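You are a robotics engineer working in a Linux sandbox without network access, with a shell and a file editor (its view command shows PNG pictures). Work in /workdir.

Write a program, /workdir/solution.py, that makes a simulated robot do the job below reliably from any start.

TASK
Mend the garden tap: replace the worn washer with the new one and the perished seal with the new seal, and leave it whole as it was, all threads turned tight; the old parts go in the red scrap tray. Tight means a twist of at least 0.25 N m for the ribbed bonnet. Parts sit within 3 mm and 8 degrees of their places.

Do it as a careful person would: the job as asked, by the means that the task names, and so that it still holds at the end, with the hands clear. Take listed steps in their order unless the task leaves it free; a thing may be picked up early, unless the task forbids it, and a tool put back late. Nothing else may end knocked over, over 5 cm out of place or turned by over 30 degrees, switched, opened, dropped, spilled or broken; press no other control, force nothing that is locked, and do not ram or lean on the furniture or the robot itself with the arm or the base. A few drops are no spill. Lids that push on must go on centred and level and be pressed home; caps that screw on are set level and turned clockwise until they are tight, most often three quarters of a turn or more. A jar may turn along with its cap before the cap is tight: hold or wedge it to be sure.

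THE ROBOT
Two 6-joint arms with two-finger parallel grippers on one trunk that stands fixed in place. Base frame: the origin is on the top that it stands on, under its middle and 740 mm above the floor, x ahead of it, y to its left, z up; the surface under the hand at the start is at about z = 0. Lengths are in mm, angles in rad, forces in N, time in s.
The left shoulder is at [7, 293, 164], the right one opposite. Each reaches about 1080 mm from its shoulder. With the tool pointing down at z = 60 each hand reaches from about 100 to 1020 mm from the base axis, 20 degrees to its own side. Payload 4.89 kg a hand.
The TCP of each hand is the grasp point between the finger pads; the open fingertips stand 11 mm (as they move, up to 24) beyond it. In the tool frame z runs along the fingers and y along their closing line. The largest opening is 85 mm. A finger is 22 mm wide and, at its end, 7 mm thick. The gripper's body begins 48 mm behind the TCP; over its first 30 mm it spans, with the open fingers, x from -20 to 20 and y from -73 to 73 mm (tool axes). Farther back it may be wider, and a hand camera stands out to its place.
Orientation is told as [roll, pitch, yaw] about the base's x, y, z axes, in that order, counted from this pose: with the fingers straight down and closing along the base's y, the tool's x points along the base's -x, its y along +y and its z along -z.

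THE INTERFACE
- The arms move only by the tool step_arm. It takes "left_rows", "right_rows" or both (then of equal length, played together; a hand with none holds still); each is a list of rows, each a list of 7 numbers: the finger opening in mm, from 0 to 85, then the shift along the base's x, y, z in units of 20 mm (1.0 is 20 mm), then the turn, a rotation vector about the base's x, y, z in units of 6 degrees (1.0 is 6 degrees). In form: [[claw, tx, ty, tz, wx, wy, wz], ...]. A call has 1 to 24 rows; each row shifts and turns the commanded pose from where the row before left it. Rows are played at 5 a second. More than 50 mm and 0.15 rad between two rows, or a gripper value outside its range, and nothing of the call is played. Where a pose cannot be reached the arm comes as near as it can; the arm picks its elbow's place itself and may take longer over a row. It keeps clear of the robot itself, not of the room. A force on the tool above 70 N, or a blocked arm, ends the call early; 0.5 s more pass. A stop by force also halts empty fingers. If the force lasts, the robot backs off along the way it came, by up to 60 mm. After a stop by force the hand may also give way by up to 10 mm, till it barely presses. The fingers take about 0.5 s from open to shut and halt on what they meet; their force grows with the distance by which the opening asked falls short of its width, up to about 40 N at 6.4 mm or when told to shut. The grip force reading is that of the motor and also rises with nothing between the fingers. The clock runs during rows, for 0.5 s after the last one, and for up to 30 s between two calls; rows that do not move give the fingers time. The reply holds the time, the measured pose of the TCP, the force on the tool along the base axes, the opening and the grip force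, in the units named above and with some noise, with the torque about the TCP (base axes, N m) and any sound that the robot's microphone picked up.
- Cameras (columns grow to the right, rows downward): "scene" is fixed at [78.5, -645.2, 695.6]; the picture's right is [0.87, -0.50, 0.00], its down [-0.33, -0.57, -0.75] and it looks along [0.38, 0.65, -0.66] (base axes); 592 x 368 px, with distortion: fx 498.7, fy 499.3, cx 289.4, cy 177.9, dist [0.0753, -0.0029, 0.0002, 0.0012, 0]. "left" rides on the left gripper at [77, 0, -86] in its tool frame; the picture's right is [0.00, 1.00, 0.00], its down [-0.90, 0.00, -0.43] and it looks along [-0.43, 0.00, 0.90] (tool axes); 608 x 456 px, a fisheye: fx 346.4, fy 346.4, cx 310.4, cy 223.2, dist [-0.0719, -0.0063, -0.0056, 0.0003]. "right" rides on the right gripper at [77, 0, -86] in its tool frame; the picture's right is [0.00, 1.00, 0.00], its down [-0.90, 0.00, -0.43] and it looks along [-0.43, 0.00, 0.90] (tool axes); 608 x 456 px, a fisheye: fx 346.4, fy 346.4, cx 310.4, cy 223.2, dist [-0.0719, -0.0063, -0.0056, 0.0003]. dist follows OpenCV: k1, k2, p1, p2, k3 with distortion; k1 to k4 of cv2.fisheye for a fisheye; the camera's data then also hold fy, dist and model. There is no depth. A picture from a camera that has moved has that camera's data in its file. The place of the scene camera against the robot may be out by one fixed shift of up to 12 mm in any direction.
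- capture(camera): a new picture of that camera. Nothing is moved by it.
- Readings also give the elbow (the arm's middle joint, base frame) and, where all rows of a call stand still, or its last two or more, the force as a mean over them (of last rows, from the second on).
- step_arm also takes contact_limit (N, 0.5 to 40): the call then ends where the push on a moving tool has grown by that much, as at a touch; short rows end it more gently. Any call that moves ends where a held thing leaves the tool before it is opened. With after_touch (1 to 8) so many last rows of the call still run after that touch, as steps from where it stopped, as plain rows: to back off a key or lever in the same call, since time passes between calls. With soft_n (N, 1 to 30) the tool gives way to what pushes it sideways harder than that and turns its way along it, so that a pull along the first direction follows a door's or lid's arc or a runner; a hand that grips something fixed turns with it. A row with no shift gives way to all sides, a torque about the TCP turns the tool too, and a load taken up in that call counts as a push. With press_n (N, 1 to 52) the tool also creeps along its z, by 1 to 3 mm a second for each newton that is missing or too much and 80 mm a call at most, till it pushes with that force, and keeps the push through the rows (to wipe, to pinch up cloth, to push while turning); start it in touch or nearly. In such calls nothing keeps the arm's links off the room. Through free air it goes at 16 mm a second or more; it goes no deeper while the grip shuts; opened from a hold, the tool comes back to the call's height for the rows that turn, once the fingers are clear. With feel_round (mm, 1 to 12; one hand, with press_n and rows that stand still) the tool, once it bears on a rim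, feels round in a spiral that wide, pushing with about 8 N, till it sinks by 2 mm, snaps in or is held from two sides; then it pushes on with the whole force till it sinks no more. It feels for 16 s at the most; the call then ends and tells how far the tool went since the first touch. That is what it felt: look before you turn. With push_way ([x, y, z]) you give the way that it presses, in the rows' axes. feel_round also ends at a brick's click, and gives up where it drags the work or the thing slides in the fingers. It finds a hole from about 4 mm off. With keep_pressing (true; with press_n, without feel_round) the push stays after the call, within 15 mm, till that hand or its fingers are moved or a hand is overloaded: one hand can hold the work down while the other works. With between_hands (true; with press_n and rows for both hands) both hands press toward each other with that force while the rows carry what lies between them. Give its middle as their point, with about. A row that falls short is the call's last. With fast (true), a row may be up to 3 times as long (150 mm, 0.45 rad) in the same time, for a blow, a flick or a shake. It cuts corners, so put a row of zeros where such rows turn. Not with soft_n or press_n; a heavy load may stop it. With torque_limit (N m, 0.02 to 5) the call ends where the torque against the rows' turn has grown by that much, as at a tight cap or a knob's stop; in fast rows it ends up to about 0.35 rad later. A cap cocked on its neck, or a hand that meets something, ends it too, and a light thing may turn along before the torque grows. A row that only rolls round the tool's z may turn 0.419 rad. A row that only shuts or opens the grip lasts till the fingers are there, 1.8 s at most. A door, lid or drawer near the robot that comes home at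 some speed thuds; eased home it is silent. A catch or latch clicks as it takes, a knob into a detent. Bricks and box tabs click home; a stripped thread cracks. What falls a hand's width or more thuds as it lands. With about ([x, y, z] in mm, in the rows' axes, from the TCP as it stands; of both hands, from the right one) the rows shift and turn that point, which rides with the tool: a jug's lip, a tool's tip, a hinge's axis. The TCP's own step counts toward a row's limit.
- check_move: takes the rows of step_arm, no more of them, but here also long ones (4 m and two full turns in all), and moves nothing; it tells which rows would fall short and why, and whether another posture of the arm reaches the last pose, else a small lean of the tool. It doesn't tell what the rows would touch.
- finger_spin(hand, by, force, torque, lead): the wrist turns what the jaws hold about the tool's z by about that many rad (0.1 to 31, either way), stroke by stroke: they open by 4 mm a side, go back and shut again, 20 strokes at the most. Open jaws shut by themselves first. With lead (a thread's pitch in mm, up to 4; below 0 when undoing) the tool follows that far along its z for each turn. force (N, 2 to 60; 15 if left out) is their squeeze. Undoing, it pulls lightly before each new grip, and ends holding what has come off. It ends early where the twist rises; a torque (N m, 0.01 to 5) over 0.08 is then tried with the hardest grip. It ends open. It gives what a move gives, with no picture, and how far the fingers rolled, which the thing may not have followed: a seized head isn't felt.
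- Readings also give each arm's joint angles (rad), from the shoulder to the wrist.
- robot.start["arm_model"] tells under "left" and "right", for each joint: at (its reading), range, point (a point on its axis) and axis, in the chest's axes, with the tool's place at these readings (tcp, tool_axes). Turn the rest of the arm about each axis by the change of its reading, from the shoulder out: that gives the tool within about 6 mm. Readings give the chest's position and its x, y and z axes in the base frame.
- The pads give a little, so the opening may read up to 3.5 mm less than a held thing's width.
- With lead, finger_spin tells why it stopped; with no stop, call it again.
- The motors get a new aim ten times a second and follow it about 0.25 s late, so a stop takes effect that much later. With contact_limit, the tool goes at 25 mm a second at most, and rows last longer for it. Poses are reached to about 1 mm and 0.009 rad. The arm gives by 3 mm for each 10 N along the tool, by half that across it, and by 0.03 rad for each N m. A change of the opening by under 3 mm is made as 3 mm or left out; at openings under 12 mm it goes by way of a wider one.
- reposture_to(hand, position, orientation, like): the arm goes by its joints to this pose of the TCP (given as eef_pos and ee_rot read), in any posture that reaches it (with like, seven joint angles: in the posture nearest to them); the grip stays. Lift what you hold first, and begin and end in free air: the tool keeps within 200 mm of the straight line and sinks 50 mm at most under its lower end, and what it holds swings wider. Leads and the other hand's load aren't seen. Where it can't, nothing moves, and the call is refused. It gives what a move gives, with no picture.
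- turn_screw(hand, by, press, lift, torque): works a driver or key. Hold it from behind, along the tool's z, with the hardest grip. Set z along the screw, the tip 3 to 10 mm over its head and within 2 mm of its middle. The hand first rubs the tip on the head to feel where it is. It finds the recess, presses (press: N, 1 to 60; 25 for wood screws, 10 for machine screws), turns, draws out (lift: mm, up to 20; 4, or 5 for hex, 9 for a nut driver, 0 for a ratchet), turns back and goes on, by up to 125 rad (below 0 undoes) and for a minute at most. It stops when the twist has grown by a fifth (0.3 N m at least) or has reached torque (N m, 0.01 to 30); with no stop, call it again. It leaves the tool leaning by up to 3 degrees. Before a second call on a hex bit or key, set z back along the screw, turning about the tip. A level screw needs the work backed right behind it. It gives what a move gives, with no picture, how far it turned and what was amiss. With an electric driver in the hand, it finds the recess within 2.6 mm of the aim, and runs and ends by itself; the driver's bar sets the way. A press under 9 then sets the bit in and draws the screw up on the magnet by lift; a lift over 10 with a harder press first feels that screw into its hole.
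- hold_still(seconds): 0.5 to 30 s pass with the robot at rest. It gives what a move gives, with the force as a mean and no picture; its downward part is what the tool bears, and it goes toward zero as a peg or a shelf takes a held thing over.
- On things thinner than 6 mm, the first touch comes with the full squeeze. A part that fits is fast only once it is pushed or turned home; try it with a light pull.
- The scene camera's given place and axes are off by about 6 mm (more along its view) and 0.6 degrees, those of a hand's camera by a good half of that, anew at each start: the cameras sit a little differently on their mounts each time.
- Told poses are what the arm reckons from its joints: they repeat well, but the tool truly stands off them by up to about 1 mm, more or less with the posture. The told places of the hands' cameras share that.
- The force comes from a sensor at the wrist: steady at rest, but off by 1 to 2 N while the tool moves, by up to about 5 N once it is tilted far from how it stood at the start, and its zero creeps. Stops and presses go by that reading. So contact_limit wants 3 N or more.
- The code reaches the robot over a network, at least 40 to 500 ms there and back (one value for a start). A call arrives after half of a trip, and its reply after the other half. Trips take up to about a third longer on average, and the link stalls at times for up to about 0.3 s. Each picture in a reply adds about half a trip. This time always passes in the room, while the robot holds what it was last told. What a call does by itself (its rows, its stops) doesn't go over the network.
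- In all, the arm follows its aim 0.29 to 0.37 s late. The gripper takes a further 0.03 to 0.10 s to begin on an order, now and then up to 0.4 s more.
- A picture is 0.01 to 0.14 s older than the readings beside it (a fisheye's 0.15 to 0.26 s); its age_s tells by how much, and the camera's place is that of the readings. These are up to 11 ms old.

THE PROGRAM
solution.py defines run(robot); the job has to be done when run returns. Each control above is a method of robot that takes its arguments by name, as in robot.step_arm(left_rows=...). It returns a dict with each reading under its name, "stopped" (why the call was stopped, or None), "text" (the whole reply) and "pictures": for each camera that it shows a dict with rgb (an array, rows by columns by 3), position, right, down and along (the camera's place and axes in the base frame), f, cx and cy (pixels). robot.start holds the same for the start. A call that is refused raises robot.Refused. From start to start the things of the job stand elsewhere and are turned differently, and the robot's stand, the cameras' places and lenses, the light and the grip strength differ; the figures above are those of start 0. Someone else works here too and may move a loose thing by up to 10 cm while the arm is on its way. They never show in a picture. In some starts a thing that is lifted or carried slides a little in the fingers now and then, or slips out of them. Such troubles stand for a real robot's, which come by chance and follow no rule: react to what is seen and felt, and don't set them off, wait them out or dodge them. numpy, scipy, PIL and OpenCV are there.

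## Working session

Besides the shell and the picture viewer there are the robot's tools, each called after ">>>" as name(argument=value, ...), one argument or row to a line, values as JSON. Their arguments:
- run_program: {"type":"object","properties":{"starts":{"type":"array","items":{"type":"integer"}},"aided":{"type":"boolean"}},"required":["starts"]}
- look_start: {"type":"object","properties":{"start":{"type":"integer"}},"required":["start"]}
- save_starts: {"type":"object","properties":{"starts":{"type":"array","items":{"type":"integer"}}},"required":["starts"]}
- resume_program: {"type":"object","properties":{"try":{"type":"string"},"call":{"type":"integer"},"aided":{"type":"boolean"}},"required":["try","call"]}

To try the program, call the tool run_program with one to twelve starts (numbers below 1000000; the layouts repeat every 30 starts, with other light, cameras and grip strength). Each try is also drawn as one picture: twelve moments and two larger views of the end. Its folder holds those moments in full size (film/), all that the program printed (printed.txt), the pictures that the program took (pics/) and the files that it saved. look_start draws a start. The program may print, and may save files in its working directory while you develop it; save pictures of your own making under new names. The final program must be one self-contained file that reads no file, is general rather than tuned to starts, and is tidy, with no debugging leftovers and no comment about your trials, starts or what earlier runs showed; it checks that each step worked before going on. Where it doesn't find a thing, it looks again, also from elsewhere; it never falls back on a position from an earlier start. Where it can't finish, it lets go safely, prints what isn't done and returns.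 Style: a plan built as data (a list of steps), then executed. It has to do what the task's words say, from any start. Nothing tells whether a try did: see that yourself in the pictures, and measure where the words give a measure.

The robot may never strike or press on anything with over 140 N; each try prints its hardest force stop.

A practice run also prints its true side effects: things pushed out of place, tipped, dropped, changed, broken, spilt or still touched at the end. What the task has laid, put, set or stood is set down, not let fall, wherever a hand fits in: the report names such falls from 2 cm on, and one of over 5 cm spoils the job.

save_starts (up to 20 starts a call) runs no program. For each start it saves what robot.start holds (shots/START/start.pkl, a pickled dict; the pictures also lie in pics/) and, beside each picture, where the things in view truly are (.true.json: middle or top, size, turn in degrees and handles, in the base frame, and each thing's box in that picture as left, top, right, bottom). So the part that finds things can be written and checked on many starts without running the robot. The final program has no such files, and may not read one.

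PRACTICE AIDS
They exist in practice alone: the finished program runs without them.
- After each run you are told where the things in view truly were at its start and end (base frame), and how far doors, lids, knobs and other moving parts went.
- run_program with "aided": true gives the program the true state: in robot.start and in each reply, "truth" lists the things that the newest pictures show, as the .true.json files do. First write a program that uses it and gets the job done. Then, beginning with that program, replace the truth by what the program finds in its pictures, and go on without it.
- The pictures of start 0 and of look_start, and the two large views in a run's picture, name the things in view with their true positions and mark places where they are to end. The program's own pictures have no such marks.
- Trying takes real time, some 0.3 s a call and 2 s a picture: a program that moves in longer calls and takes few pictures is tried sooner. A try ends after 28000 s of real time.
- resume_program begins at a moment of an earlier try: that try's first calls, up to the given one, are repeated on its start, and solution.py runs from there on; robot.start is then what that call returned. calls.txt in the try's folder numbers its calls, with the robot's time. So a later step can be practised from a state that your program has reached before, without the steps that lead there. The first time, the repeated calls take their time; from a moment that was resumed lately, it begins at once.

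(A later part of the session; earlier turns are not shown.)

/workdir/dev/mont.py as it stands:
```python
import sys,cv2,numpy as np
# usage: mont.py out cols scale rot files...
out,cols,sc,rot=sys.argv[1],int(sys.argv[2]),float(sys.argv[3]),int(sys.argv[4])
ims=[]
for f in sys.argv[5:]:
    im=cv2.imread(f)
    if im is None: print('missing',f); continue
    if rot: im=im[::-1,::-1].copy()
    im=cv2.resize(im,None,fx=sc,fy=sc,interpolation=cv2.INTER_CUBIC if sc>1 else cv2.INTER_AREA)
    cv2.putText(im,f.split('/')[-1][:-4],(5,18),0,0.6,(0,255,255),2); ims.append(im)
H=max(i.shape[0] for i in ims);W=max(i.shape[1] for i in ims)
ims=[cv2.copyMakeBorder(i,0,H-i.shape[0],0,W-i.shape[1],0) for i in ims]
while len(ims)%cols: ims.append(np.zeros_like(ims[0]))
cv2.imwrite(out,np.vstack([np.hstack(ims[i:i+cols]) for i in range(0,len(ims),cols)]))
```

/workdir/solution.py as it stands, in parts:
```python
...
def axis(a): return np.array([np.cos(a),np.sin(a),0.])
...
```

View /workdir/v/a.png

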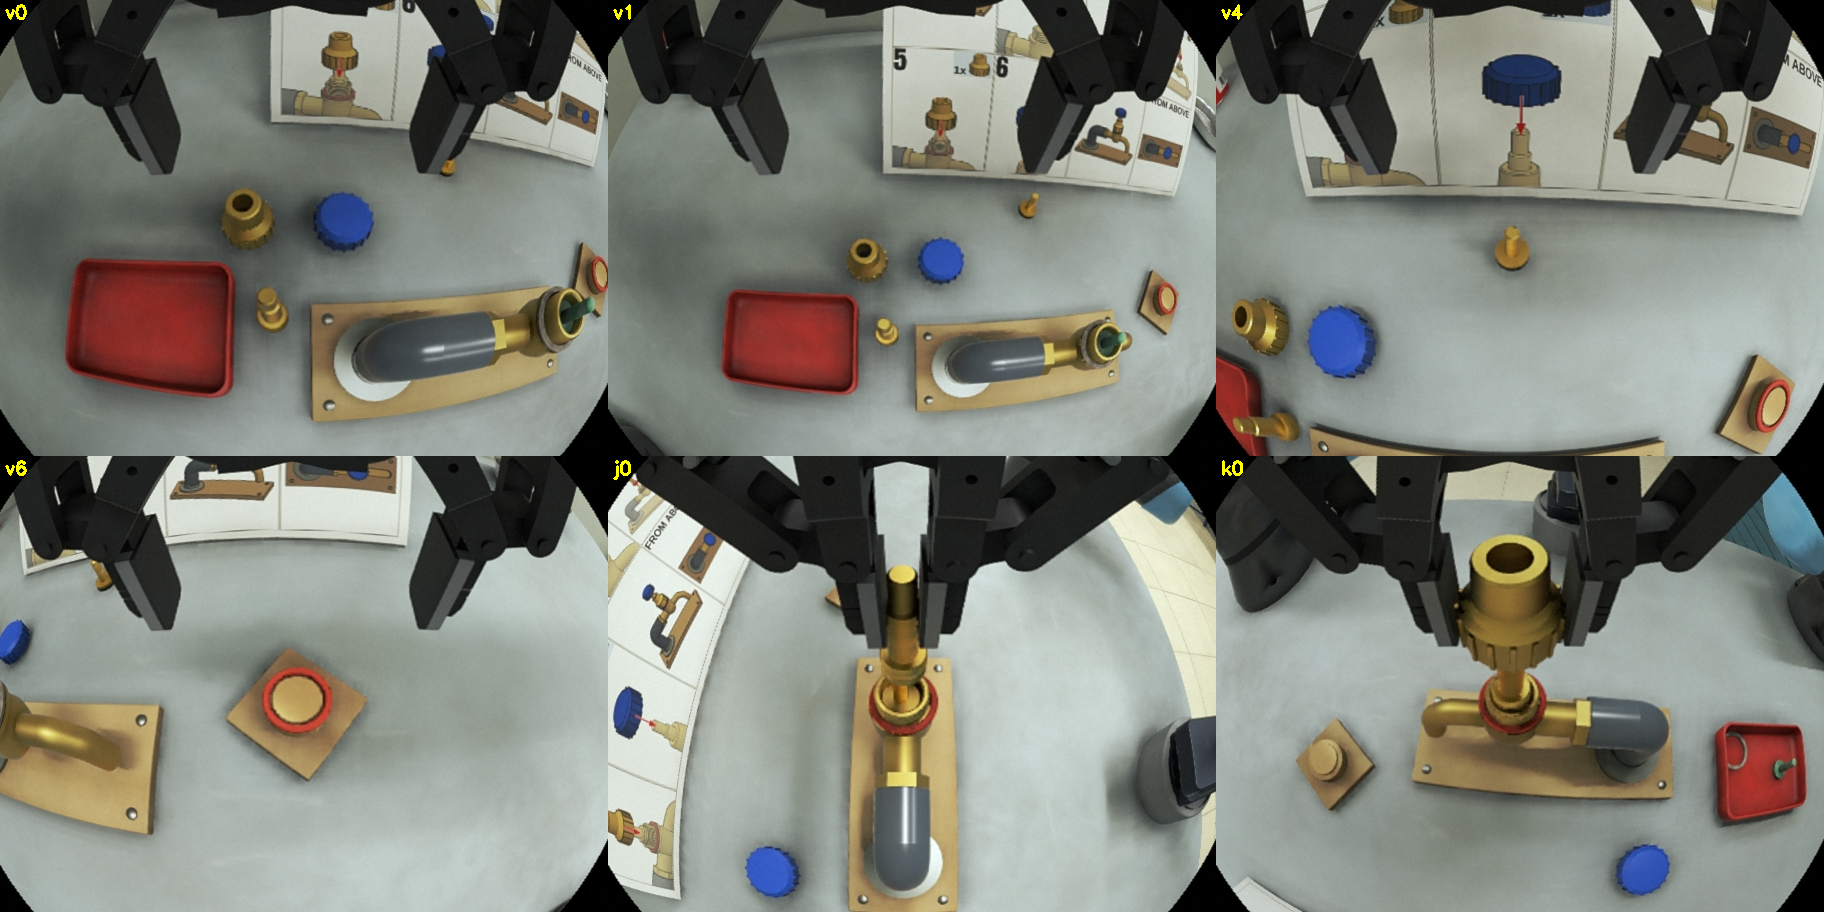

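View /workdir/start0/pics/000_scene.png

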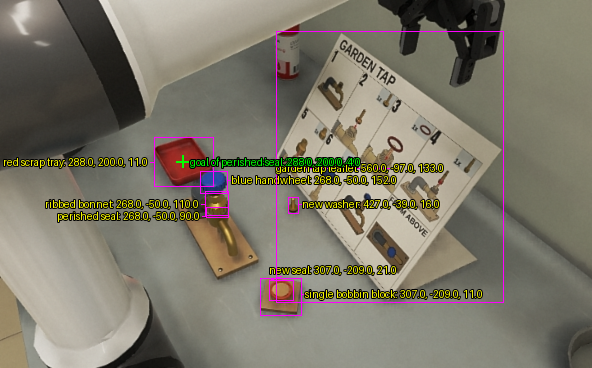

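```bash
cd /workdir; cut -c1-170 runs/036_start0/log.txt | grep -v "^ST" | sed -n 1,75p
```

```text
grip t 427.6 [288.2 165.4  35.4] F [-0.5  0.  -0.2] Tz 0.02 w 15.0 gf 0.0 
path t 429.4 [295.4 164.9  38.8] F [-0.4 -0.6 -1. ] Tz -0.03 w 15.0 gf 0.1 
go t 431.1 [295.4 165.   60. ] F [-0.2 -0.8 -1.6] Tz -0.06 w 15.0 gf 0.1 
go t 433.5 [295.4 164.5 199.7] F [ 0.5 -0.5 -1.1] Tz 0.01 w 15.0 gf 0.0 
go t 437.1 [ 306.7 -209.3  200.3] F [-0.2 -0.2 -0.6] Tz 0.0 w 46.5 gf 0.1 
go t 438.9 [ 307.1 -209.4   38.6] F [-0.2  0.1 -0.6] Tz 0.02 w 46.5 gf 0.0 
grip t 440.8 [ 306.9 -209.5   38.4] F [-0.2 -0.1 -0.4] Tz 0.02 w 36.4 gf 15.5 
go t 443.0 [ 306.6 -209.6   42.5] F [-0.2 -0.4 -0.6] Tz 0.01 w 36.4 gf 15.5 
go t 444.8 [ 308.  -213.4   42.4] F [ 0.4  0.2 -0.3] Tz 0.01 w 36.4 gf 15.6 
grip t 447.1 [ 308.  -213.4   42.3] F [0.5 0.1 0. ] Tz 0.01 w 44.1 gf 0.0 
go t 449.3 [ 307.8 -213.5  100.2] F [ 0.  -0.1 -0.7] Tz -0.01 w 44.1 gf 0.1 
go t 451.2 [ 307.3 -209.9  100. ] F [-0.3 -0.8 -0.3] Tz 0.0 w 22.0 gf 0.1 
go t 452.5 [ 307.1 -209.3   67. ] F [ 0.3  0.4 -0.6] Tz 0.02 w 22.0 gf 0.0 
grip t 454.1 [ 307.2 -209.3   66.9] F [ 0.   0.4 -0.7] Tz 0.02 w 8.0 gf 39.9 
go t 455.8 [ 307.1 -209.4   80.5] F [-0.3 -0.2 -1.7] Tz -0.01 w 8.0 gf 40.2 
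go t 458.1 [ 307.6 -209.4  200.3] F [ 0.1 -0.5 -0.8] Tz 0.0 w 8.0 gf 39.7 
go t 461.5 [287.5 225.5 200.3] F [-0.2 -0.9 -0.7] Tz 0.01 w 8.0 gf 39.7 
go t 463.4 [287.9 225.2  54.9] F [ 0.2 -0.5 -0.3] Tz 0.03 w 8.0 gf 39.3 
down t 466.0 [287.6 224.9  49.3] F [ 0.7  0.1 -0.5] Tz 0.03 w 8.0 gf 40.0 stopped in row 9 (right hand): the force on the tool changed
grip t 467.7 [287.6 224.9  49.3] F [ 0.7 -0.1 -0.9] Tz 0.02 w 20.3 gf 0.0 
go t 469.5 [288.  225.4 200.4] F [-0.6 -0.7 -0.2] Tz 0.0 w 20.3 gf 0.1 
go t 472.6 [ 306.4 -208.5  199.8] F [-0.1 -0.7 -1. ] Tz 0.03 w 20.3 gf 0.1 
go t 474.6 [ 304.7 -197.8   60.5] F [ 0.4 -1.  -0.1] Tz 0.02 w 17.5 gf 0.1 
go t 475.9 [ 304.9 -198.1   50.3] F [-0.2 -0.2 -0.3] Tz 0.01 w 17.5 gf 0.0 
down t 478.1 [ 304.9 -197.7   45.6] F [ 0.3 -0.6  0.5] Tz 0.02 w 17.5 gf 0.1 stopped in row 7 (right hand): the force on the tool changed
go t 479.4 [ 304.9 -197.7   45.6] F [ 0.1 -0.6  0.4] Tz 0.03 w 17.5 gf 0.0 
grip t 481.3 [ 304.9 -197.7   45.7] F [ 0.5 -0.4  0.2] Tz 0.03 w 8.4 gf 39.7 
go t 484.3 [ 305.1 -198.1   80.1] F [ 0.   0.4 -1.1] Tz 0.01 w 8.4 gf 39.4 
go t 486.7 [ 305.2 -197.8  200.4] F [ 0.5  0.3 -0.9] Tz 0.01 w 8.4 gf 40.0 
go t 488.5 [268.4 -36.3 200.2] F [-0.2 -0.8 -0.6] Tz 0.01 w 8.4 gf 39.9 
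go t 490.2 [268.7 -36.  150.2] F [ 0.  -0.8 -0.1] Tz 0.02 w 8.4 gf 39.7 
go t 491.8 [268.4 -36.2 150.8] F [ 0.7  0.  -0.3] Tz 0.01 w 8.4 gf 39.5 
go t 493.6 [268.7 -42.5 149.9] F [-0.3  0.1 -0.7] Tz 0.0 w 8.4 gf 39.6 
go t 494.9 [268.3 -43.1 134. ] F [ 0.1 -0.2 -0.2] Tz 0.02 w 8.4 gf 40.2 
down t 497.6 [268.6 -42.9 127.4] F [0.3 0.1 0.5] Tz 0.02 w 8.4 gf 39.4 stopped in row 9 (right hand): the force on the tool changed
go t 499.6 [269.1 -42.3 127.6] F [-0.9 -1.9  0.6] Tz 0.01 w 8.4 gf 39.2 
grip t 501.9 [269.1 -42.3 128. ] F [-0.2  0.2  0.8] Tz 0.02 w 13.3 gf 0.1 
go t 503.9 [268.5 -42.8 149.6] F [-0.4 -0.1 -0.8] Tz -0.02 w 13.3 gf 0.0 
go t 505.9 [267.7 -50.4 199.8] F [ 0.  -0.2 -1. ] Tz -0.01 w 13.3 gf 0.1 
go t 507.8 [427.6 -39.4 200. ] F [-0.1 -0.8 -1.1] Tz 0.01 w 22.4 gf 0.1 
go t 509.6 [427.6 -38.9  44.4] F [0.6 0.  0.2] Tz 0.0 w 22.4 gf 0.1 
grip t 511.3 [427.5 -38.9  44.1] F [ 0.3 -0.5  0.2] Tz 0.0 w 8.0 gf 39.6 
go t 513.1 [427.4 -38.8 200.4] F [ 0.2 -0.3 -1.7] Tz 0.0 w 8.0 gf 39.8 
go t 515.0 [267.8 -50.4 199.5] F [ 0.7  0.  -0.9] Tz 0.01 w 8.0 gf 39.8 
go t 516.7 [268.5 -50.  156.1] F [ 0.4 -1.  -1.1] Tz 0.02 w 8.0 gf 40.2 
down t 521.2 [268.7 -49.9 132. ] F [ 0.  -0.7 -0.2] Tz 0.01 w 8.0 gf 39.6 stopped in row 15 (right hand): the force on the tool change
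grip t 523.4 [268.7 -49.8 132. ] F [-0.1 -0.4 -1. ] Tz 0.02 w 20.3 gf 0.2 
go t 524.9 [267.9 -50.8 170.2] F [ 0.2 -0.1 -1.3] Tz 0.0 w 20.3 gf 0.1 
go t 529.1 [266.9 -75.1 147.9] F [0.2 0.7 0.1] Tz 0.01 w 46.5 gf 0.1 
go t 530.6 [266.9 -58.8 112.8] F [-0.3  0.1  0.3] Tz -0.02 w 46.5 gf 0.1 
grip t 532.4 [268.1 -59.1 113.7] F [ 4.2 -2.8  2.7] Tz -0.04 w 37.1 gf 18.8 
path t 535.6 [267.8 -50.9 116.9] F [ 2.2 -1.9 -0.6] Tz -0.02 w 37.1 gf 18.7 
down t 538.1 [267.9 -50.6 113. ] F [ 0.2 -1.2 -0.9] Tz 0.02 w 37.1 gf 18.4 stopped in row 5 (right hand): the force on the tool changed
grip t 540.3 [266.7 -50.7 112.9] F [-0.7 -0.4 -0.6] Tz 0.01 w 44.1 gf 0.1 
go t 542.3 [266.1 -51.1 150.1] F [-0.2 -0.6 -1.2] Tz 0.0 w 44.1 gf 0.0 
go t 546.0 [266.6 -50.5 150.7] F [-0.4 -1.  -0.8] Tz 0.0 w 30.8 gf 0.1 
go t 547.4 [266.6 -50.7 127.4] F [-0.1 -0.8  0.1] Tz 0.03 w 30.8 gf 0.0 
down t 550.4 [267.  -50.5 114.8] F [ 0.1 -0.8  1.1] Tz 0.02 w 31.1 gf 0.5 stopped in row 9 (right hand): the force on the tool changed
go t 552.4 [266.7 -50.4 150.4] F [ 0.3 -1.  -0.8] Tz 0.0 w 30.8 gf 0.1 
go t 554.2 [266.5 -50.6 230. ] F [ 1.2 -0.8 -0.5] Tz 0.01 w 30.8 gf 0.1 
go t 556.1 [299.  110.1 230.3] F [-0.4 -0.5 -0.4] Tz 0.01 w 30.8 gf 0.1 
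go t 558.0 [299.  109.2  55.4] F [ 0.3 -0.8  0. ] Tz 0.01 w 30.8 gf 0.1 
grip t 559.6 [299.6 109.8  55.6] F [ 0.5 -0.6  0.3] Tz 0.01 w 12.2 gf 40.1 
go t 561.7 [299.3 109.9 229.9] F [ 0.3 -0.3 -0.9] Tz 0.0 w 12.2 gf 39.8 
go t 565.3 [267.1 -50.4 230.5] F [ 0.3 -0.6 -0.4] Tz 0.0 w 12.2 gf 39.6 
go t 567.0 [266.6 -50.4 182.2] F [ 0.4 -0.7 -0.5] Tz 0.02 w 12.2 gf 39.7 
down t 572.1 [267.2 -50.1 150. ] F [ 1.  -0.5  0.7] Tz 0.02 w 12.2 gf 40.0 stopped in row 18 (right hand): the force on the tool change
grip t 574.4 [267.2 -50.1 149.9] F [ 0.9 -0.6 -0.1] Tz 0.02 w 26.2 gf 0.0 
go t 576.2 [267.  -50.5 230.1] F [ 0.1 -0.8 -0.8] Tz 0.0 w 26.2 gf 0.1 
go t 580.4 [368.2 129.4 230.1] F [ 0.2 -0.7 -0.3] Tz 0.01 w 55.6 gf 0.1 
go t 582.5 [368.5 128.6  24.6] F [ 0.1 -0.6 -0.1] Tz 0.01 w 55.6 gf 0.1 
grip t 584.1 [368.6 128.9  24.8] F [ 0.1 -1.  -0.5] Tz 0.01 w 38.8 gf 39.8 
go t 586.4 [368.5 129.1 230.2] F [ 0.2 -0.1 -1.1] Tz 0.01 w 38.8 gf 39.4 
go t 589.4 [268.4 -49.9 230.3] F [ 0.2 -0.6 -1.4] Tz 0.02 w 38.8 gf 39.8 
roll t 592.2 [268.9 -50.1 230.3] F [ 0.2 -0.1 -1.4] Tz 0.02 w 38.8 gf 39.7 
```

```bash
cd /workdir; python dev/mont.py v/a.png 6 0.5 1 $(for s in $(seq 0 29); do echo shots/$s/pics/000_right.png; done); ls shots/0/pics; python -c "
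import json
print(json.load(open('shots/0/pics/000_right.json')))
print(json.load(open('shots/0/pics/000_scene.true.json')))"
```

```text
000_left.json
000_left.png
000_left.true.json
000_right.json
000_right.png
000_right.true.json
000_scene.json
000_scene.png
000_scene.true.json
{'position': [427.0, -248.9, 488.8], 'right': [0.0009, 1.0, 0.0008], 'down': [0.9022, -0.0012, 0.4314], 'along': [0.4314, 0.0003, -0.9022], 'f': 346.4, 'cx': 310.4, 'cy': 223.2, 'fy': 346.4, 'dist': [-0.0719, -0.0063, -0.0056, 0.0003], 'model': 'fisheye', 'age_s': 0.24}
{'time_s': 0.0, 'things': [{'name': 'new washer', 'centre': [427.0, -39.0, 16.0], 'size': [19.0, 19.0, 32.0], 'yaw': 81.0, 'tilt': 0, 'foot_top_z': [0.0, 33.0], 'box': [288, 197, 298, 213]}, {'name': 'new seal', 'centre': [307.0, -209.0, 21.0], 'size': [37.0, 37.0, 4.0], 'yaw': -127.0, 'tilt': 0, 'foot_top_z': [19.0, 23.0], 'box': [269, 280, 293, 300]}, {'name': 'ribbed bonnet', 'centre': [268.0, -50.0, 110.0], 'size': [38.0, 38.0, 37.0], 'yaw': -90.0, 'tilt': 0, 'foot_top_z': [92.0, 129.0], 'box': [205, 191, 228, 215]}, {'name': 'blue handwheel', 'centre': [268.0, -50.0, 152.0], 'size': [41.0, 41.0, 22.0], 'yaw': -90.0, 'tilt': 0, 'foot_top_z': [140.0, 163.0], 'box': [200, 171, 227, 193]}, {'name': 'perished seal', 'centre': [268.0, -50.0, 90.0], 'size': [37.0, 37.0, 4.0], 'yaw': -90.0, 'tilt': 0, 'foot_top_z': [88.0, 92.0], 'box': [206, 207, 228, 217]}, {'name': 'tap scrap', 'top': [288.0, 200.0, 4.0], 'size': [124.0, 84.0], 'yaw': -90.0}, {'name': 'garden tap leaflet', 'centre': [560.0, -97.0, 133.0], 'size': [420.0, 193.0, 265.0], 'yaw': -92.0, 'tilt': 0, 'foot_top_z': [0.0, 265.0], 'box': [276, 31, 503, 302]}, {'name': 'red scrap tray', 'centre': [288.0, 200.0, 11.0], 'size': [130.0, 90.0, 22.0], 'yaw': -90.0, 'tilt': 0, 'foot_top_z':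 [0.0, 22.0], 'box': [154, 137, 213, 186]}, {'name': 'single bobbin block', 'centre': [307.0, -209.0, 11.0], 'size': [60.0, 60.0, 22.0], 'yaw': -127.0, 'tilt': 0, 'foot_top_z': [0.0, 22.0], 'box': [260, 278, 301, 315]}]}
```

View /workdir/v/a.png

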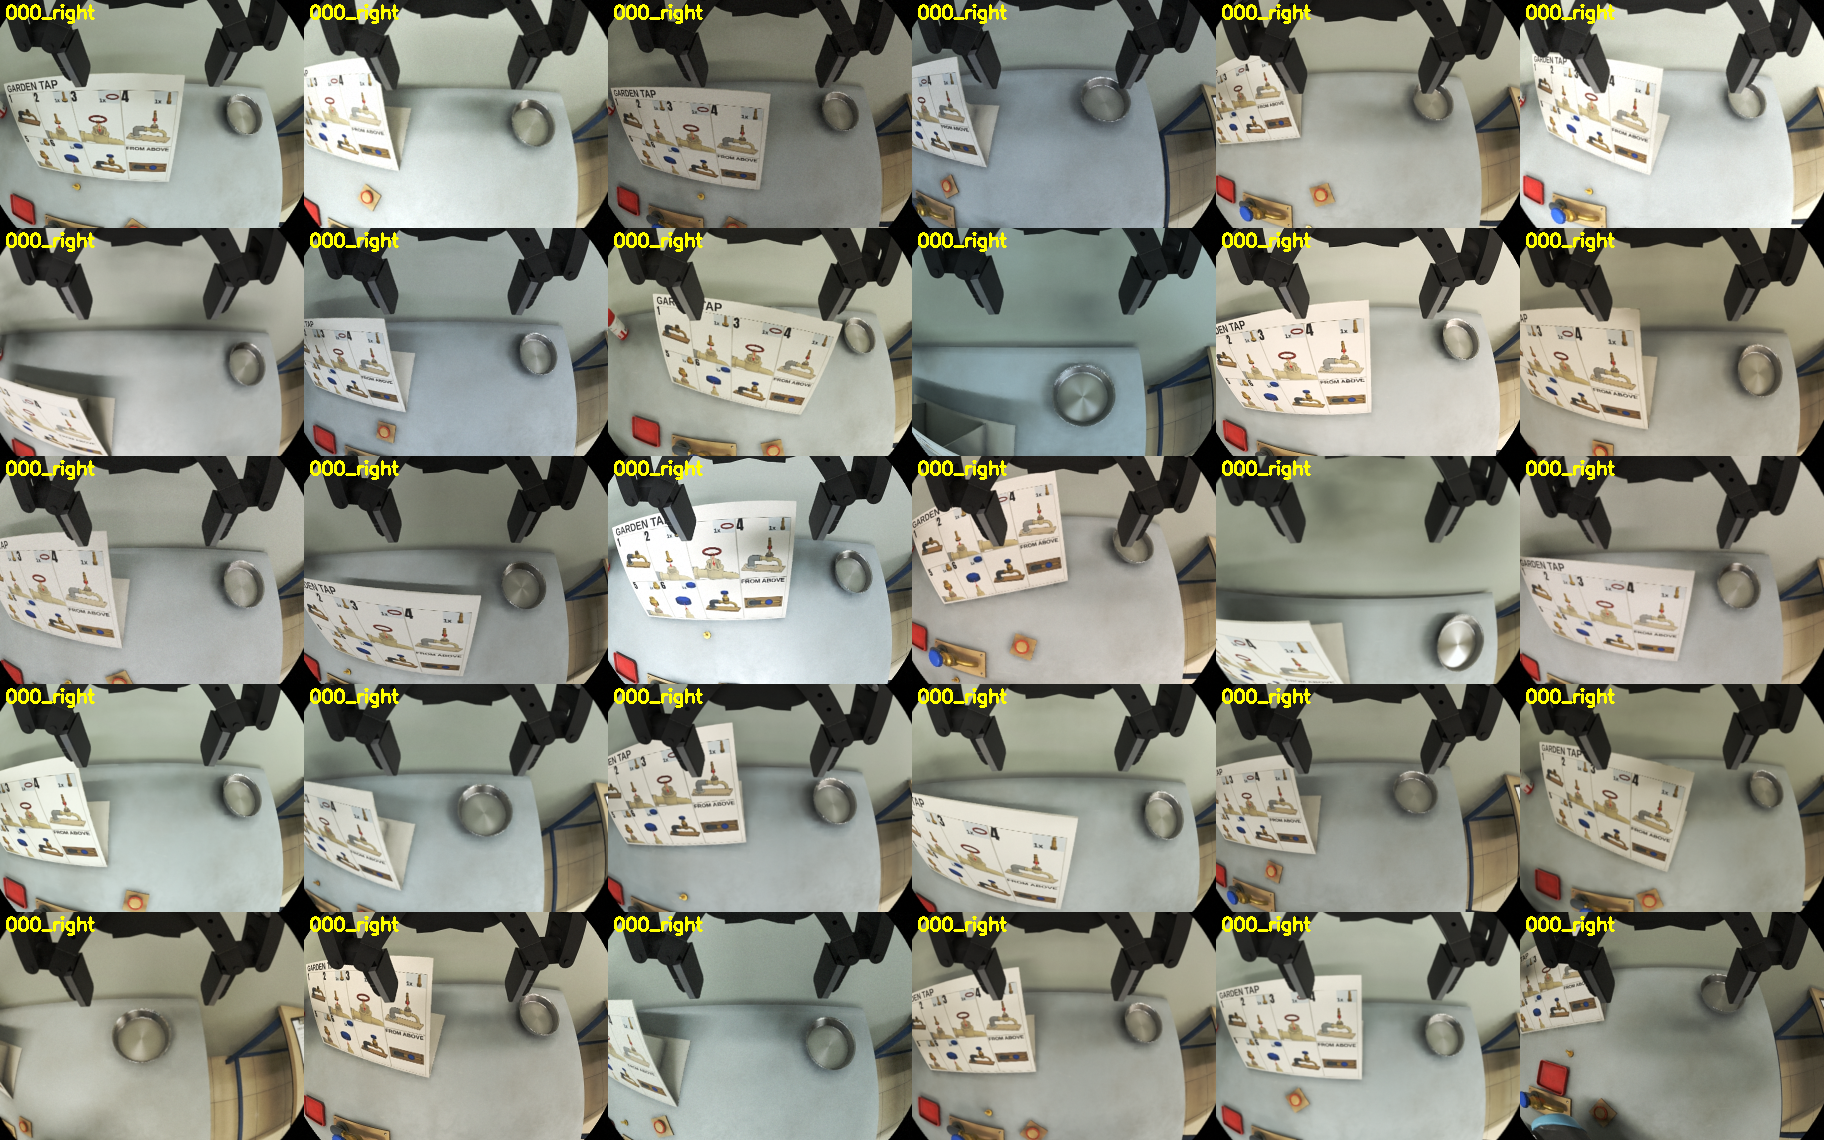

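```bash
cd /workdir; python -c "
import pickle
for s in (0,9,29):
    d=pickle.load(open(f'shots/{s}/start.pkl','rb'))
    print([k for k in d])
    m=d['arm_model']['right']
    print(m if s==0 else (m['joints'][0] if 'joints' in m else list(m)))
    print(d['right_eef_pos'],d['right_joint angles'],d.get('chest position'))
"; python dev/mont.py v/a.png 3 1 0 shots/29/pics/000_scene.png shots/29/pics/000_right.png shots/29/pics/000_left.png shots/9/pics/000_scene.png shots/6/pics/000_scene.png shots/1/pics/000_scene.png
```

```text
['stopped', 'text', 'time', 'left_eef_pos', 'left_ee_rot', 'left_wrist_force', 'left_torque', 'left_width', 'left_finger_force', 'left_joint angles', 'left_elbow', 'right_eef_pos', 'right_ee_rot', 'right_wrist_force', 'right_torque', 'right_width', 'right_finger_force', 'right_joint angles', 'right_elbow', 'chest position', 'chest axes', 'pictures', 'arm_model']
{'at': [0.08308, -0.07592, 0.0, 1.50151, 1.42628, 1.57097, 0.08325], 'range': [[-2.96706, 2.96706], [-1.65806, 1.95477], [0.0, 0.0], [0.03491, 2.86234], [-1.15192, 4.76475], [-2.96706, 2.96706], [-3.05433, 3.05433]], 'point': [[60.0, -420.0, 0.0], [48.5, -282.5, 0.0], [48.5, -282.5, 0.0], [27.3, -415.7, 423.8], [413.8, -383.5, 480.5], [403.3, -256.9, 480.5], [503.0, -248.6, 380.6]], 'axis': [[0.0, 0.0, 1.0], [-0.083, 0.9965, 0.0], [0.0, 0.0, 0.0], [-0.083, 0.9965, 0.0], [0.083, -0.9965, 0.0], [-0.9965, -0.083, -0.0005], [0.0005, -0.0001, -1.0]], 'slides': [False, False, False, False, False, False, False], 'tcp': [503.1, -248.6, 238.5], 'tool_axes': [[-1.0, 0.0, -0.0005], [0.0, 1.0, -0.0001], [0.0005, -0.0001, -1.0]]}
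[502.8, -248.6, 402.5] [0.084, -0.075, 0.0, 1.501, 1.426, 1.571, 0.084] [-0.1, 0.0, 164.1]
['stopped', 'text', 'time', 'left_eef_pos', 'left_ee_rot', 'left_wrist_force', 'left_torque', 'left_width', 'left_finger_force', 'left_joint angles', 'left_elbow', 'right_eef_pos', 'right_ee_rot', 'right_wrist_force', 'right_torque', 'right_width', 'right_finger_force', 'right_joint angles', 'right_elbow', 'chest position', 'chest axes', 'head pan, tilt', 'pictures', 'arm_model']
['at', 'range', 'point', 'axis', 'slides', 'tcp', 'tool_axes']
[565.7, -515.6, 351.4] [-0.45, 0.01, 0.0, 1.55, 1.56, 1.571, -0.45] [0.1, -0.1, 163.8]
['stopped', 'text', 'time', 'left_eef_pos', 'left_ee_rot', 'left_wrist_force', 'left_torque', 'left_width', 'left_finger_force', 'left_joint angles', 'left_elbow', 'right_eef_pos', 'right_ee_rot', 'right_wrist_force', 'right_torque', 'right_width', 'right_finger_force', 'right_joint angles', 'right_elbow', 'chest position', 'chest axes', 'pictures', 'arm_model']
['at', 'range', 'point', 'axis', 'slides', 'tcp', 'tool_axes']
[350.9, -503.3, 355.7] [-0.738, -0.532, 0.0, 1.93, 1.4, 1.571, -0.74] [-0.0, -0.0, 163.9]
```

View /workdir/v/a.png

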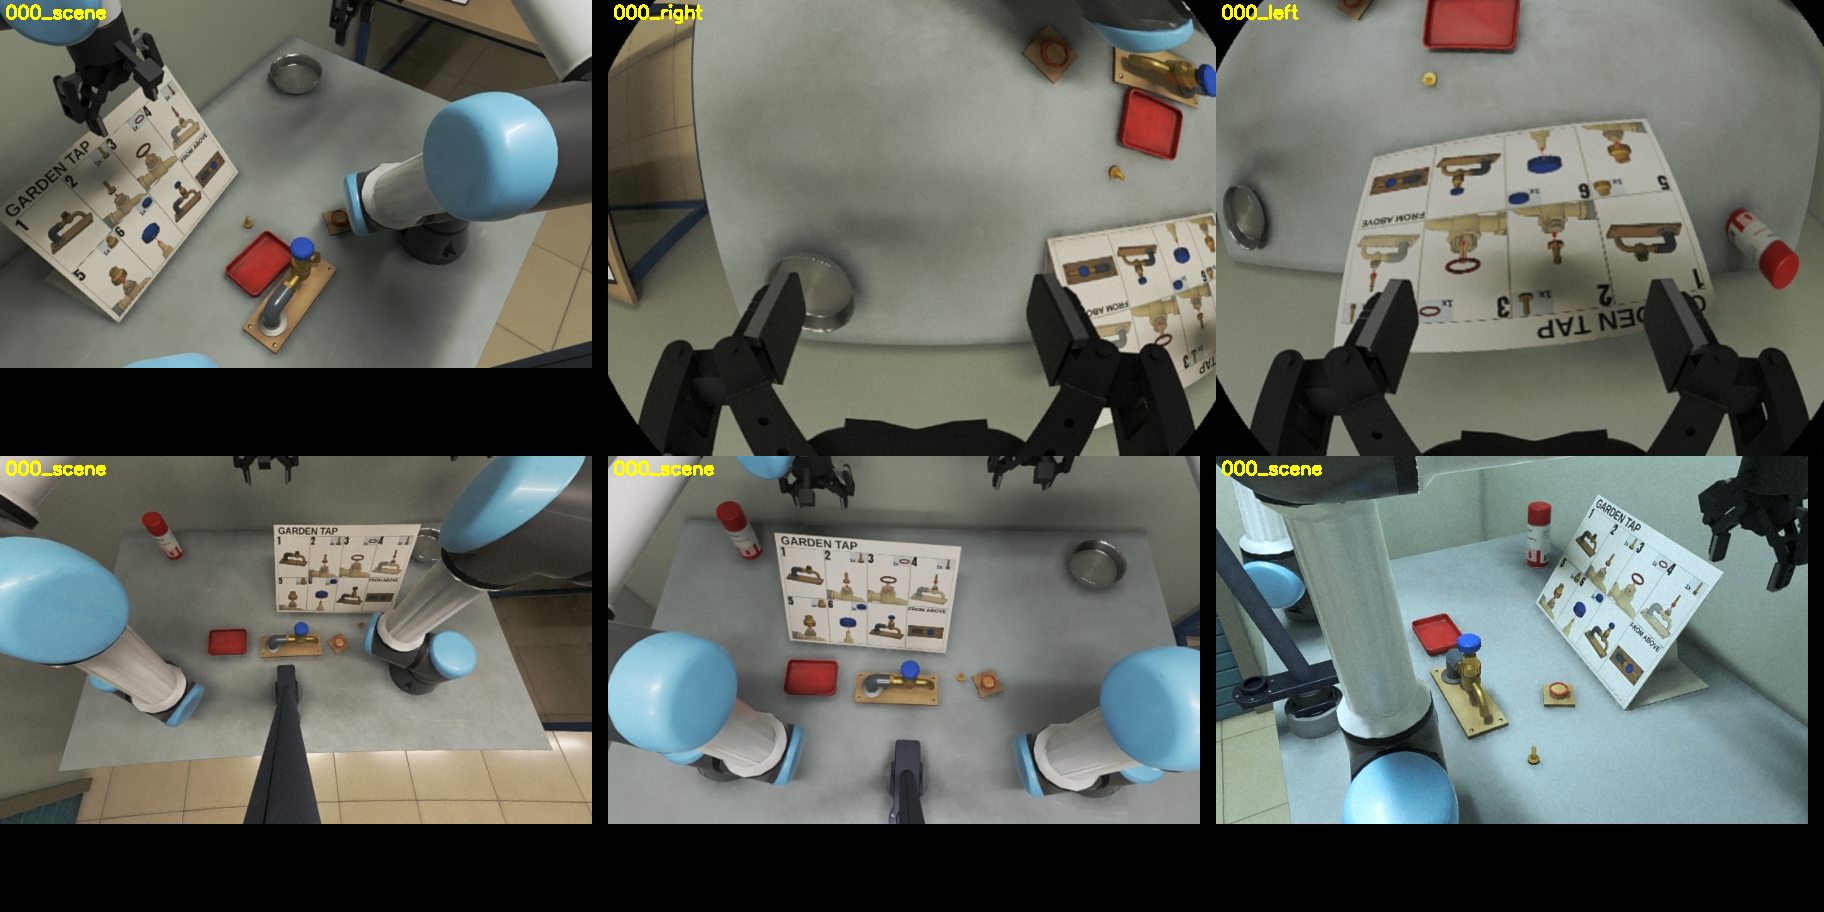

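```bash
mkdir -p /workdir/src; cd /workdir/src; cat > a_hand.py <<'EOF'
import cv2
import numpy as np
from scipy import ndimage
from scipy.optimize import least_squares
from scipy.spatial.transform import Rotation

UP = np.array([0.0, 0.0, 1.0])


class Trouble(Exception):
    """A step did not work."""


def unit(angle):
    return np.array([np.cos(angle), np.sin(angle), 0.0])


def at(point, z):
    return np.array([point[0], point[1], z], float)


def wrap(angle, period=2 * np.pi):
    return (angle + period / 2) % period - period / 2


def leaning(lean):
    """The rotation about a level axis that a two-number lean stands for."""
    return Rotation.from_rotvec([lean[0], lean[1], 0.0])


def lean_of(axis):
    """The lean that takes the upright to this axis."""
    side = np.cross(UP, axis)[:2]
    size = np.linalg.norm(side)
    return side * np.arctan2(size, axis[2]) / max(size, 1e-9)


def pose(point, yaw, lean=(0.0, 0.0)):
    """A hand pose: x, y, z, the turn about the fingers, and their lean."""
    return np.array([*point, yaw, *lean], float)


def turn_of(where):
    return leaning(where[4:]) * Rotation.from_rotvec(UP * where[3])


class Hand:
    """One arm: keeps its commanded pose and turns poses into rows."""

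    def __init__(self, robot, side):
        self.robot, self.side = robot, side
        self.aim = np.zeros(6)
        self.read(robot.start, trust=1.0)
        self.opening = min(85.0, self.width)

    def read(self, reply, trust=0.0):
        """Takes in a reply; trust is how far the aim is drawn to the measured pose."""
        self.stopped, self.text = reply["stopped"], reply["text"]
        self.width = reply[f"{self.side}_width"]
        self.force = np.array(reply[f"{self.side}_wrist_force"])
        self.torque = np.array(reply[f"{self.side}_torque"])
        self.point = np.array(reply[f"{self.side}_eef_pos"])
        self.turn = Rotation.from_euler("xyz", reply[f"{self.side}_ee_rot"])
        lean = lean_of(self.turn.apply(UP))
        yaw = (leaning(lean).inv() * self.turn).as_rotvec()[2]
        self.pose = pose(self.point, self.aim[3] + wrap(yaw - self.aim[3]), lean)
        self.aim = self.aim + trust * (self.pose - self.aim)

    def rows(self, poses):
        rows, last = [], self.aim
        for where in poses:
            turn = (turn_of(where) * turn_of(last).inv()).as_rotvec() / np.radians(6)
            rows.append([float(v) for v in (self.opening, *(where[:3] - last[:3]) / 20, *turn)])
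            last = where
        return rows

    def play(self, poses, free=False, **options):
        """Runs one row for each pose; tells whether all of them were played."""
        heard = ""
        for first in range(0, len(poses), 24):
            part, before = poses[first:first + 24], self.aim[3]
            reply = self.robot.step_arm(**{f"{self.side}_rows": self.rows(part)}, **options)
            self.aim = np.array(part[-1], float)
            short = bool(reply["stopped"]) or "out of reach" in reply["text"]
            if short:
                self.aim[3] = (before + self.aim[3]) / 2
            self.read(reply, trust=1.0 if short else 0.5 if free else 0.0)
            self.text = heard = heard + self.text
            if short:
                return False
        return True

    def line(self, goal, step=45.0, swing=0.14):
        span = goal - self.aim
        count = max(np.linalg.norm(span[:3]) / step, np.linalg.norm(span[3:]) / swing, 1)
        count = int(np.ceil(count))
        return [self.aim + span * k / count for k in range(1, count + 1)]

    def move(self, goal, step=45.0, swing=0.14, rest=0, **options):
        return self.play(self.line(goal, step, swing) + [goal] * rest, **options)

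    def grip(self, opening, rows=1):
        self.opening = opening
        self.play([self.aim] * rows)

    def look(self):
        reply = self.robot.capture(camera=self.side)
        self.read(reply)
        return reply["pictures"][self.side]
EOF
cat > wrap.py <<'EOF'


# ---------------------------------------------------------------- development wrapper
import pickle, traceback, builtins, functools
np.set_printoptions(suppress=True, precision=2, linewidth=220)
_LOG = open('log.txt', 'a', buffering=1)
def P(*a): builtins.print(*a, file=_LOG)
class Proxy:
    def __init__(s, r):
        s.r = r; s.start = r.start; s.Refused = r.Refused; s.n = 0; s.calls = 0
    def __getattr__(s, name):
        def call(**k):
            s.calls += 1
            d = getattr(s.r, name)(**k)
            if name == 'check_move':
                P(f'  #{s.calls} check', d['text'][:150].replace('\n', ' ')); return d
            if name == 'capture':
                s.n += 1; p = d['pictures'][k['camera']]; p['id'] = s.n
                rec = {'pic': p, 'truth': d.get('truth'), 'pos': d['right_eef_pos'], 'rot': d['right_ee_rot'], 'width': d['right_width']}
                pickle.dump(rec, open(f'p{s.n:03d}.pkl', 'wb')); s.truth = d.get('truth')
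                T = [(t['name'].split()[-1][:7] if 'seal' not in t['name'] and 'washer' not in t['name'] else t['name'][:3] + t['name'].split()[-1][:4], [int(v) for v in t['centre']], t['tilt']) for t in (d.get('truth') or []) if 'centre' in t and not any(w in t['name'] for w in ('leaflet', 'oil', 'dish'))]
                P(f'  #{s.calls} PIC {s.n}', ' '.join(f'{a}{b}{"/" + str(c) if c else ""}'.replace(' ', '') for a, b, c in T)); return d
            side = 'left' if 'left_rows' in k else 'right'
            ex = [l[:110] for l in d['text'].split('\n') if l and not l.startswith(('left_', 'right_', 'time', 'chest', 'head')) and 'allow a turn' not in l]
            o = {a: b for a, b in k.items() if not a.endswith('_rows')}
            P(f'  #{s.calls} {name[:4]}{len(k.get(side + "_rows", []))} t{d["time"]:.0f}', d[side + '_eef_pos'], d[side + '_ee_rot'], 'F', d[side + '_wrist_force'], 'Tz', d[side + '_torque'][2], 'w', d[side + '_width'], o or '', ex or '')
            return d
        return call
def _short(v):
    if isinstance(v, (str, int, bool, type(None))): return v
    if isinstance(v, (float, np.floating)): return round(float(v), 2)
    if isinstance(v, np.ndarray): return np.round(v, 2).tolist() if v.size < 10 else 'arr'
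    if isinstance(v, (tuple, list)): return [_short(x) for x in v[:8]]
    if hasattr(v, 'name'): return v.name
    if hasattr(v, 'score'): return ('FIT', _short(v.foot), _short(v.axis), _short(v.score))
    return type(v).__name__
def _trace(cls, names):
    for n in names:
        f = getattr(cls, n)
        def g(self, *a, _f=f, _n=n, **k):
            P('>', _n, _short(a), {x: _short(y) for x, y in k.items()} or '')
            try: r = _f(self, *a, **k)
            except Exception as e:
                P('<!', _n, repr(e)); raise
            if r is not None: P('<', _n, _short(r))
            return r
        setattr(cls, n, g)
if 'Bench' in globals():
    for c in (Bench, globals().get('Repair')):
        if c: _trace(c, [n for n, f in vars(c).items() if callable(f) and not n.startswith('_') and n not in globals().get('QUIET', ('look', 'clearance', 'rise', 'mid_yaw', 'lean_at', 'obstacles'))])
_run = globals().get('dev_run') or run
def run(robot):
    try: _run(Proxy(robot))
    except Exception:
        P(traceback.format_exc()); builtins.print(traceback.format_exc()[-600:])
EOF
cat > d1.py <<'EOF'
def dev_run(robot):
    L=Hand(robot,'left'); H=Hand(robot,'right')
    L.play(L.line(pose(at(L.point,600),0)))
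    L.move(pose((500,300,600),0)); L.move(pose((530,290,780),0,(0,-1.4)))
    T={}
    def look():
        H.look(); T.update({t['name']:t for t in robot.truth})
    for p in [(330,-190,330),(190,-170,330),(200,130,330),(330,110,330)]:
        H.move(pose(p,0),rest=1,free=True); look()
    c=np.array(T['blue handwheel']['centre'])
    for z,yaw in [(300,0),(205,0),(205,-1.57),(205,1.57),(205,3.14),(300,3.14)]:
        H.move(pose(at(c,z),H.aim[3]),free=True); H.move(pose(at(c,z),yaw),swing=0.39,rest=1,free=True); look()
    H.move(pose(at(c,230),3.14)); H.move(pose(at(c,230),0),swing=0.39)
    for n in ('new washer','new seal','red scrap tray'):
        p=np.array(T[n]['centre'],float); d=p[:2]-[60,-420]; r=np.linalg.norm(d); lean=max(0,(245-r)/242)*np.array([d[1],-d[0]])/r
        H.move(pose(at(p,230),0,lean),rest=1,free=True); look()
        if n=='new washer' and np.linalg.norm(p[:2]-c[:2])>130 and r>240:
            H.move(pose(at(p,150),0,lean),rest=1,free=True); look(); H.move(pose(at(p,230),0,lean))
EOF
cat a_hand.py d1.py wrap.py > ../solution.py
```

```text
(no output)
```

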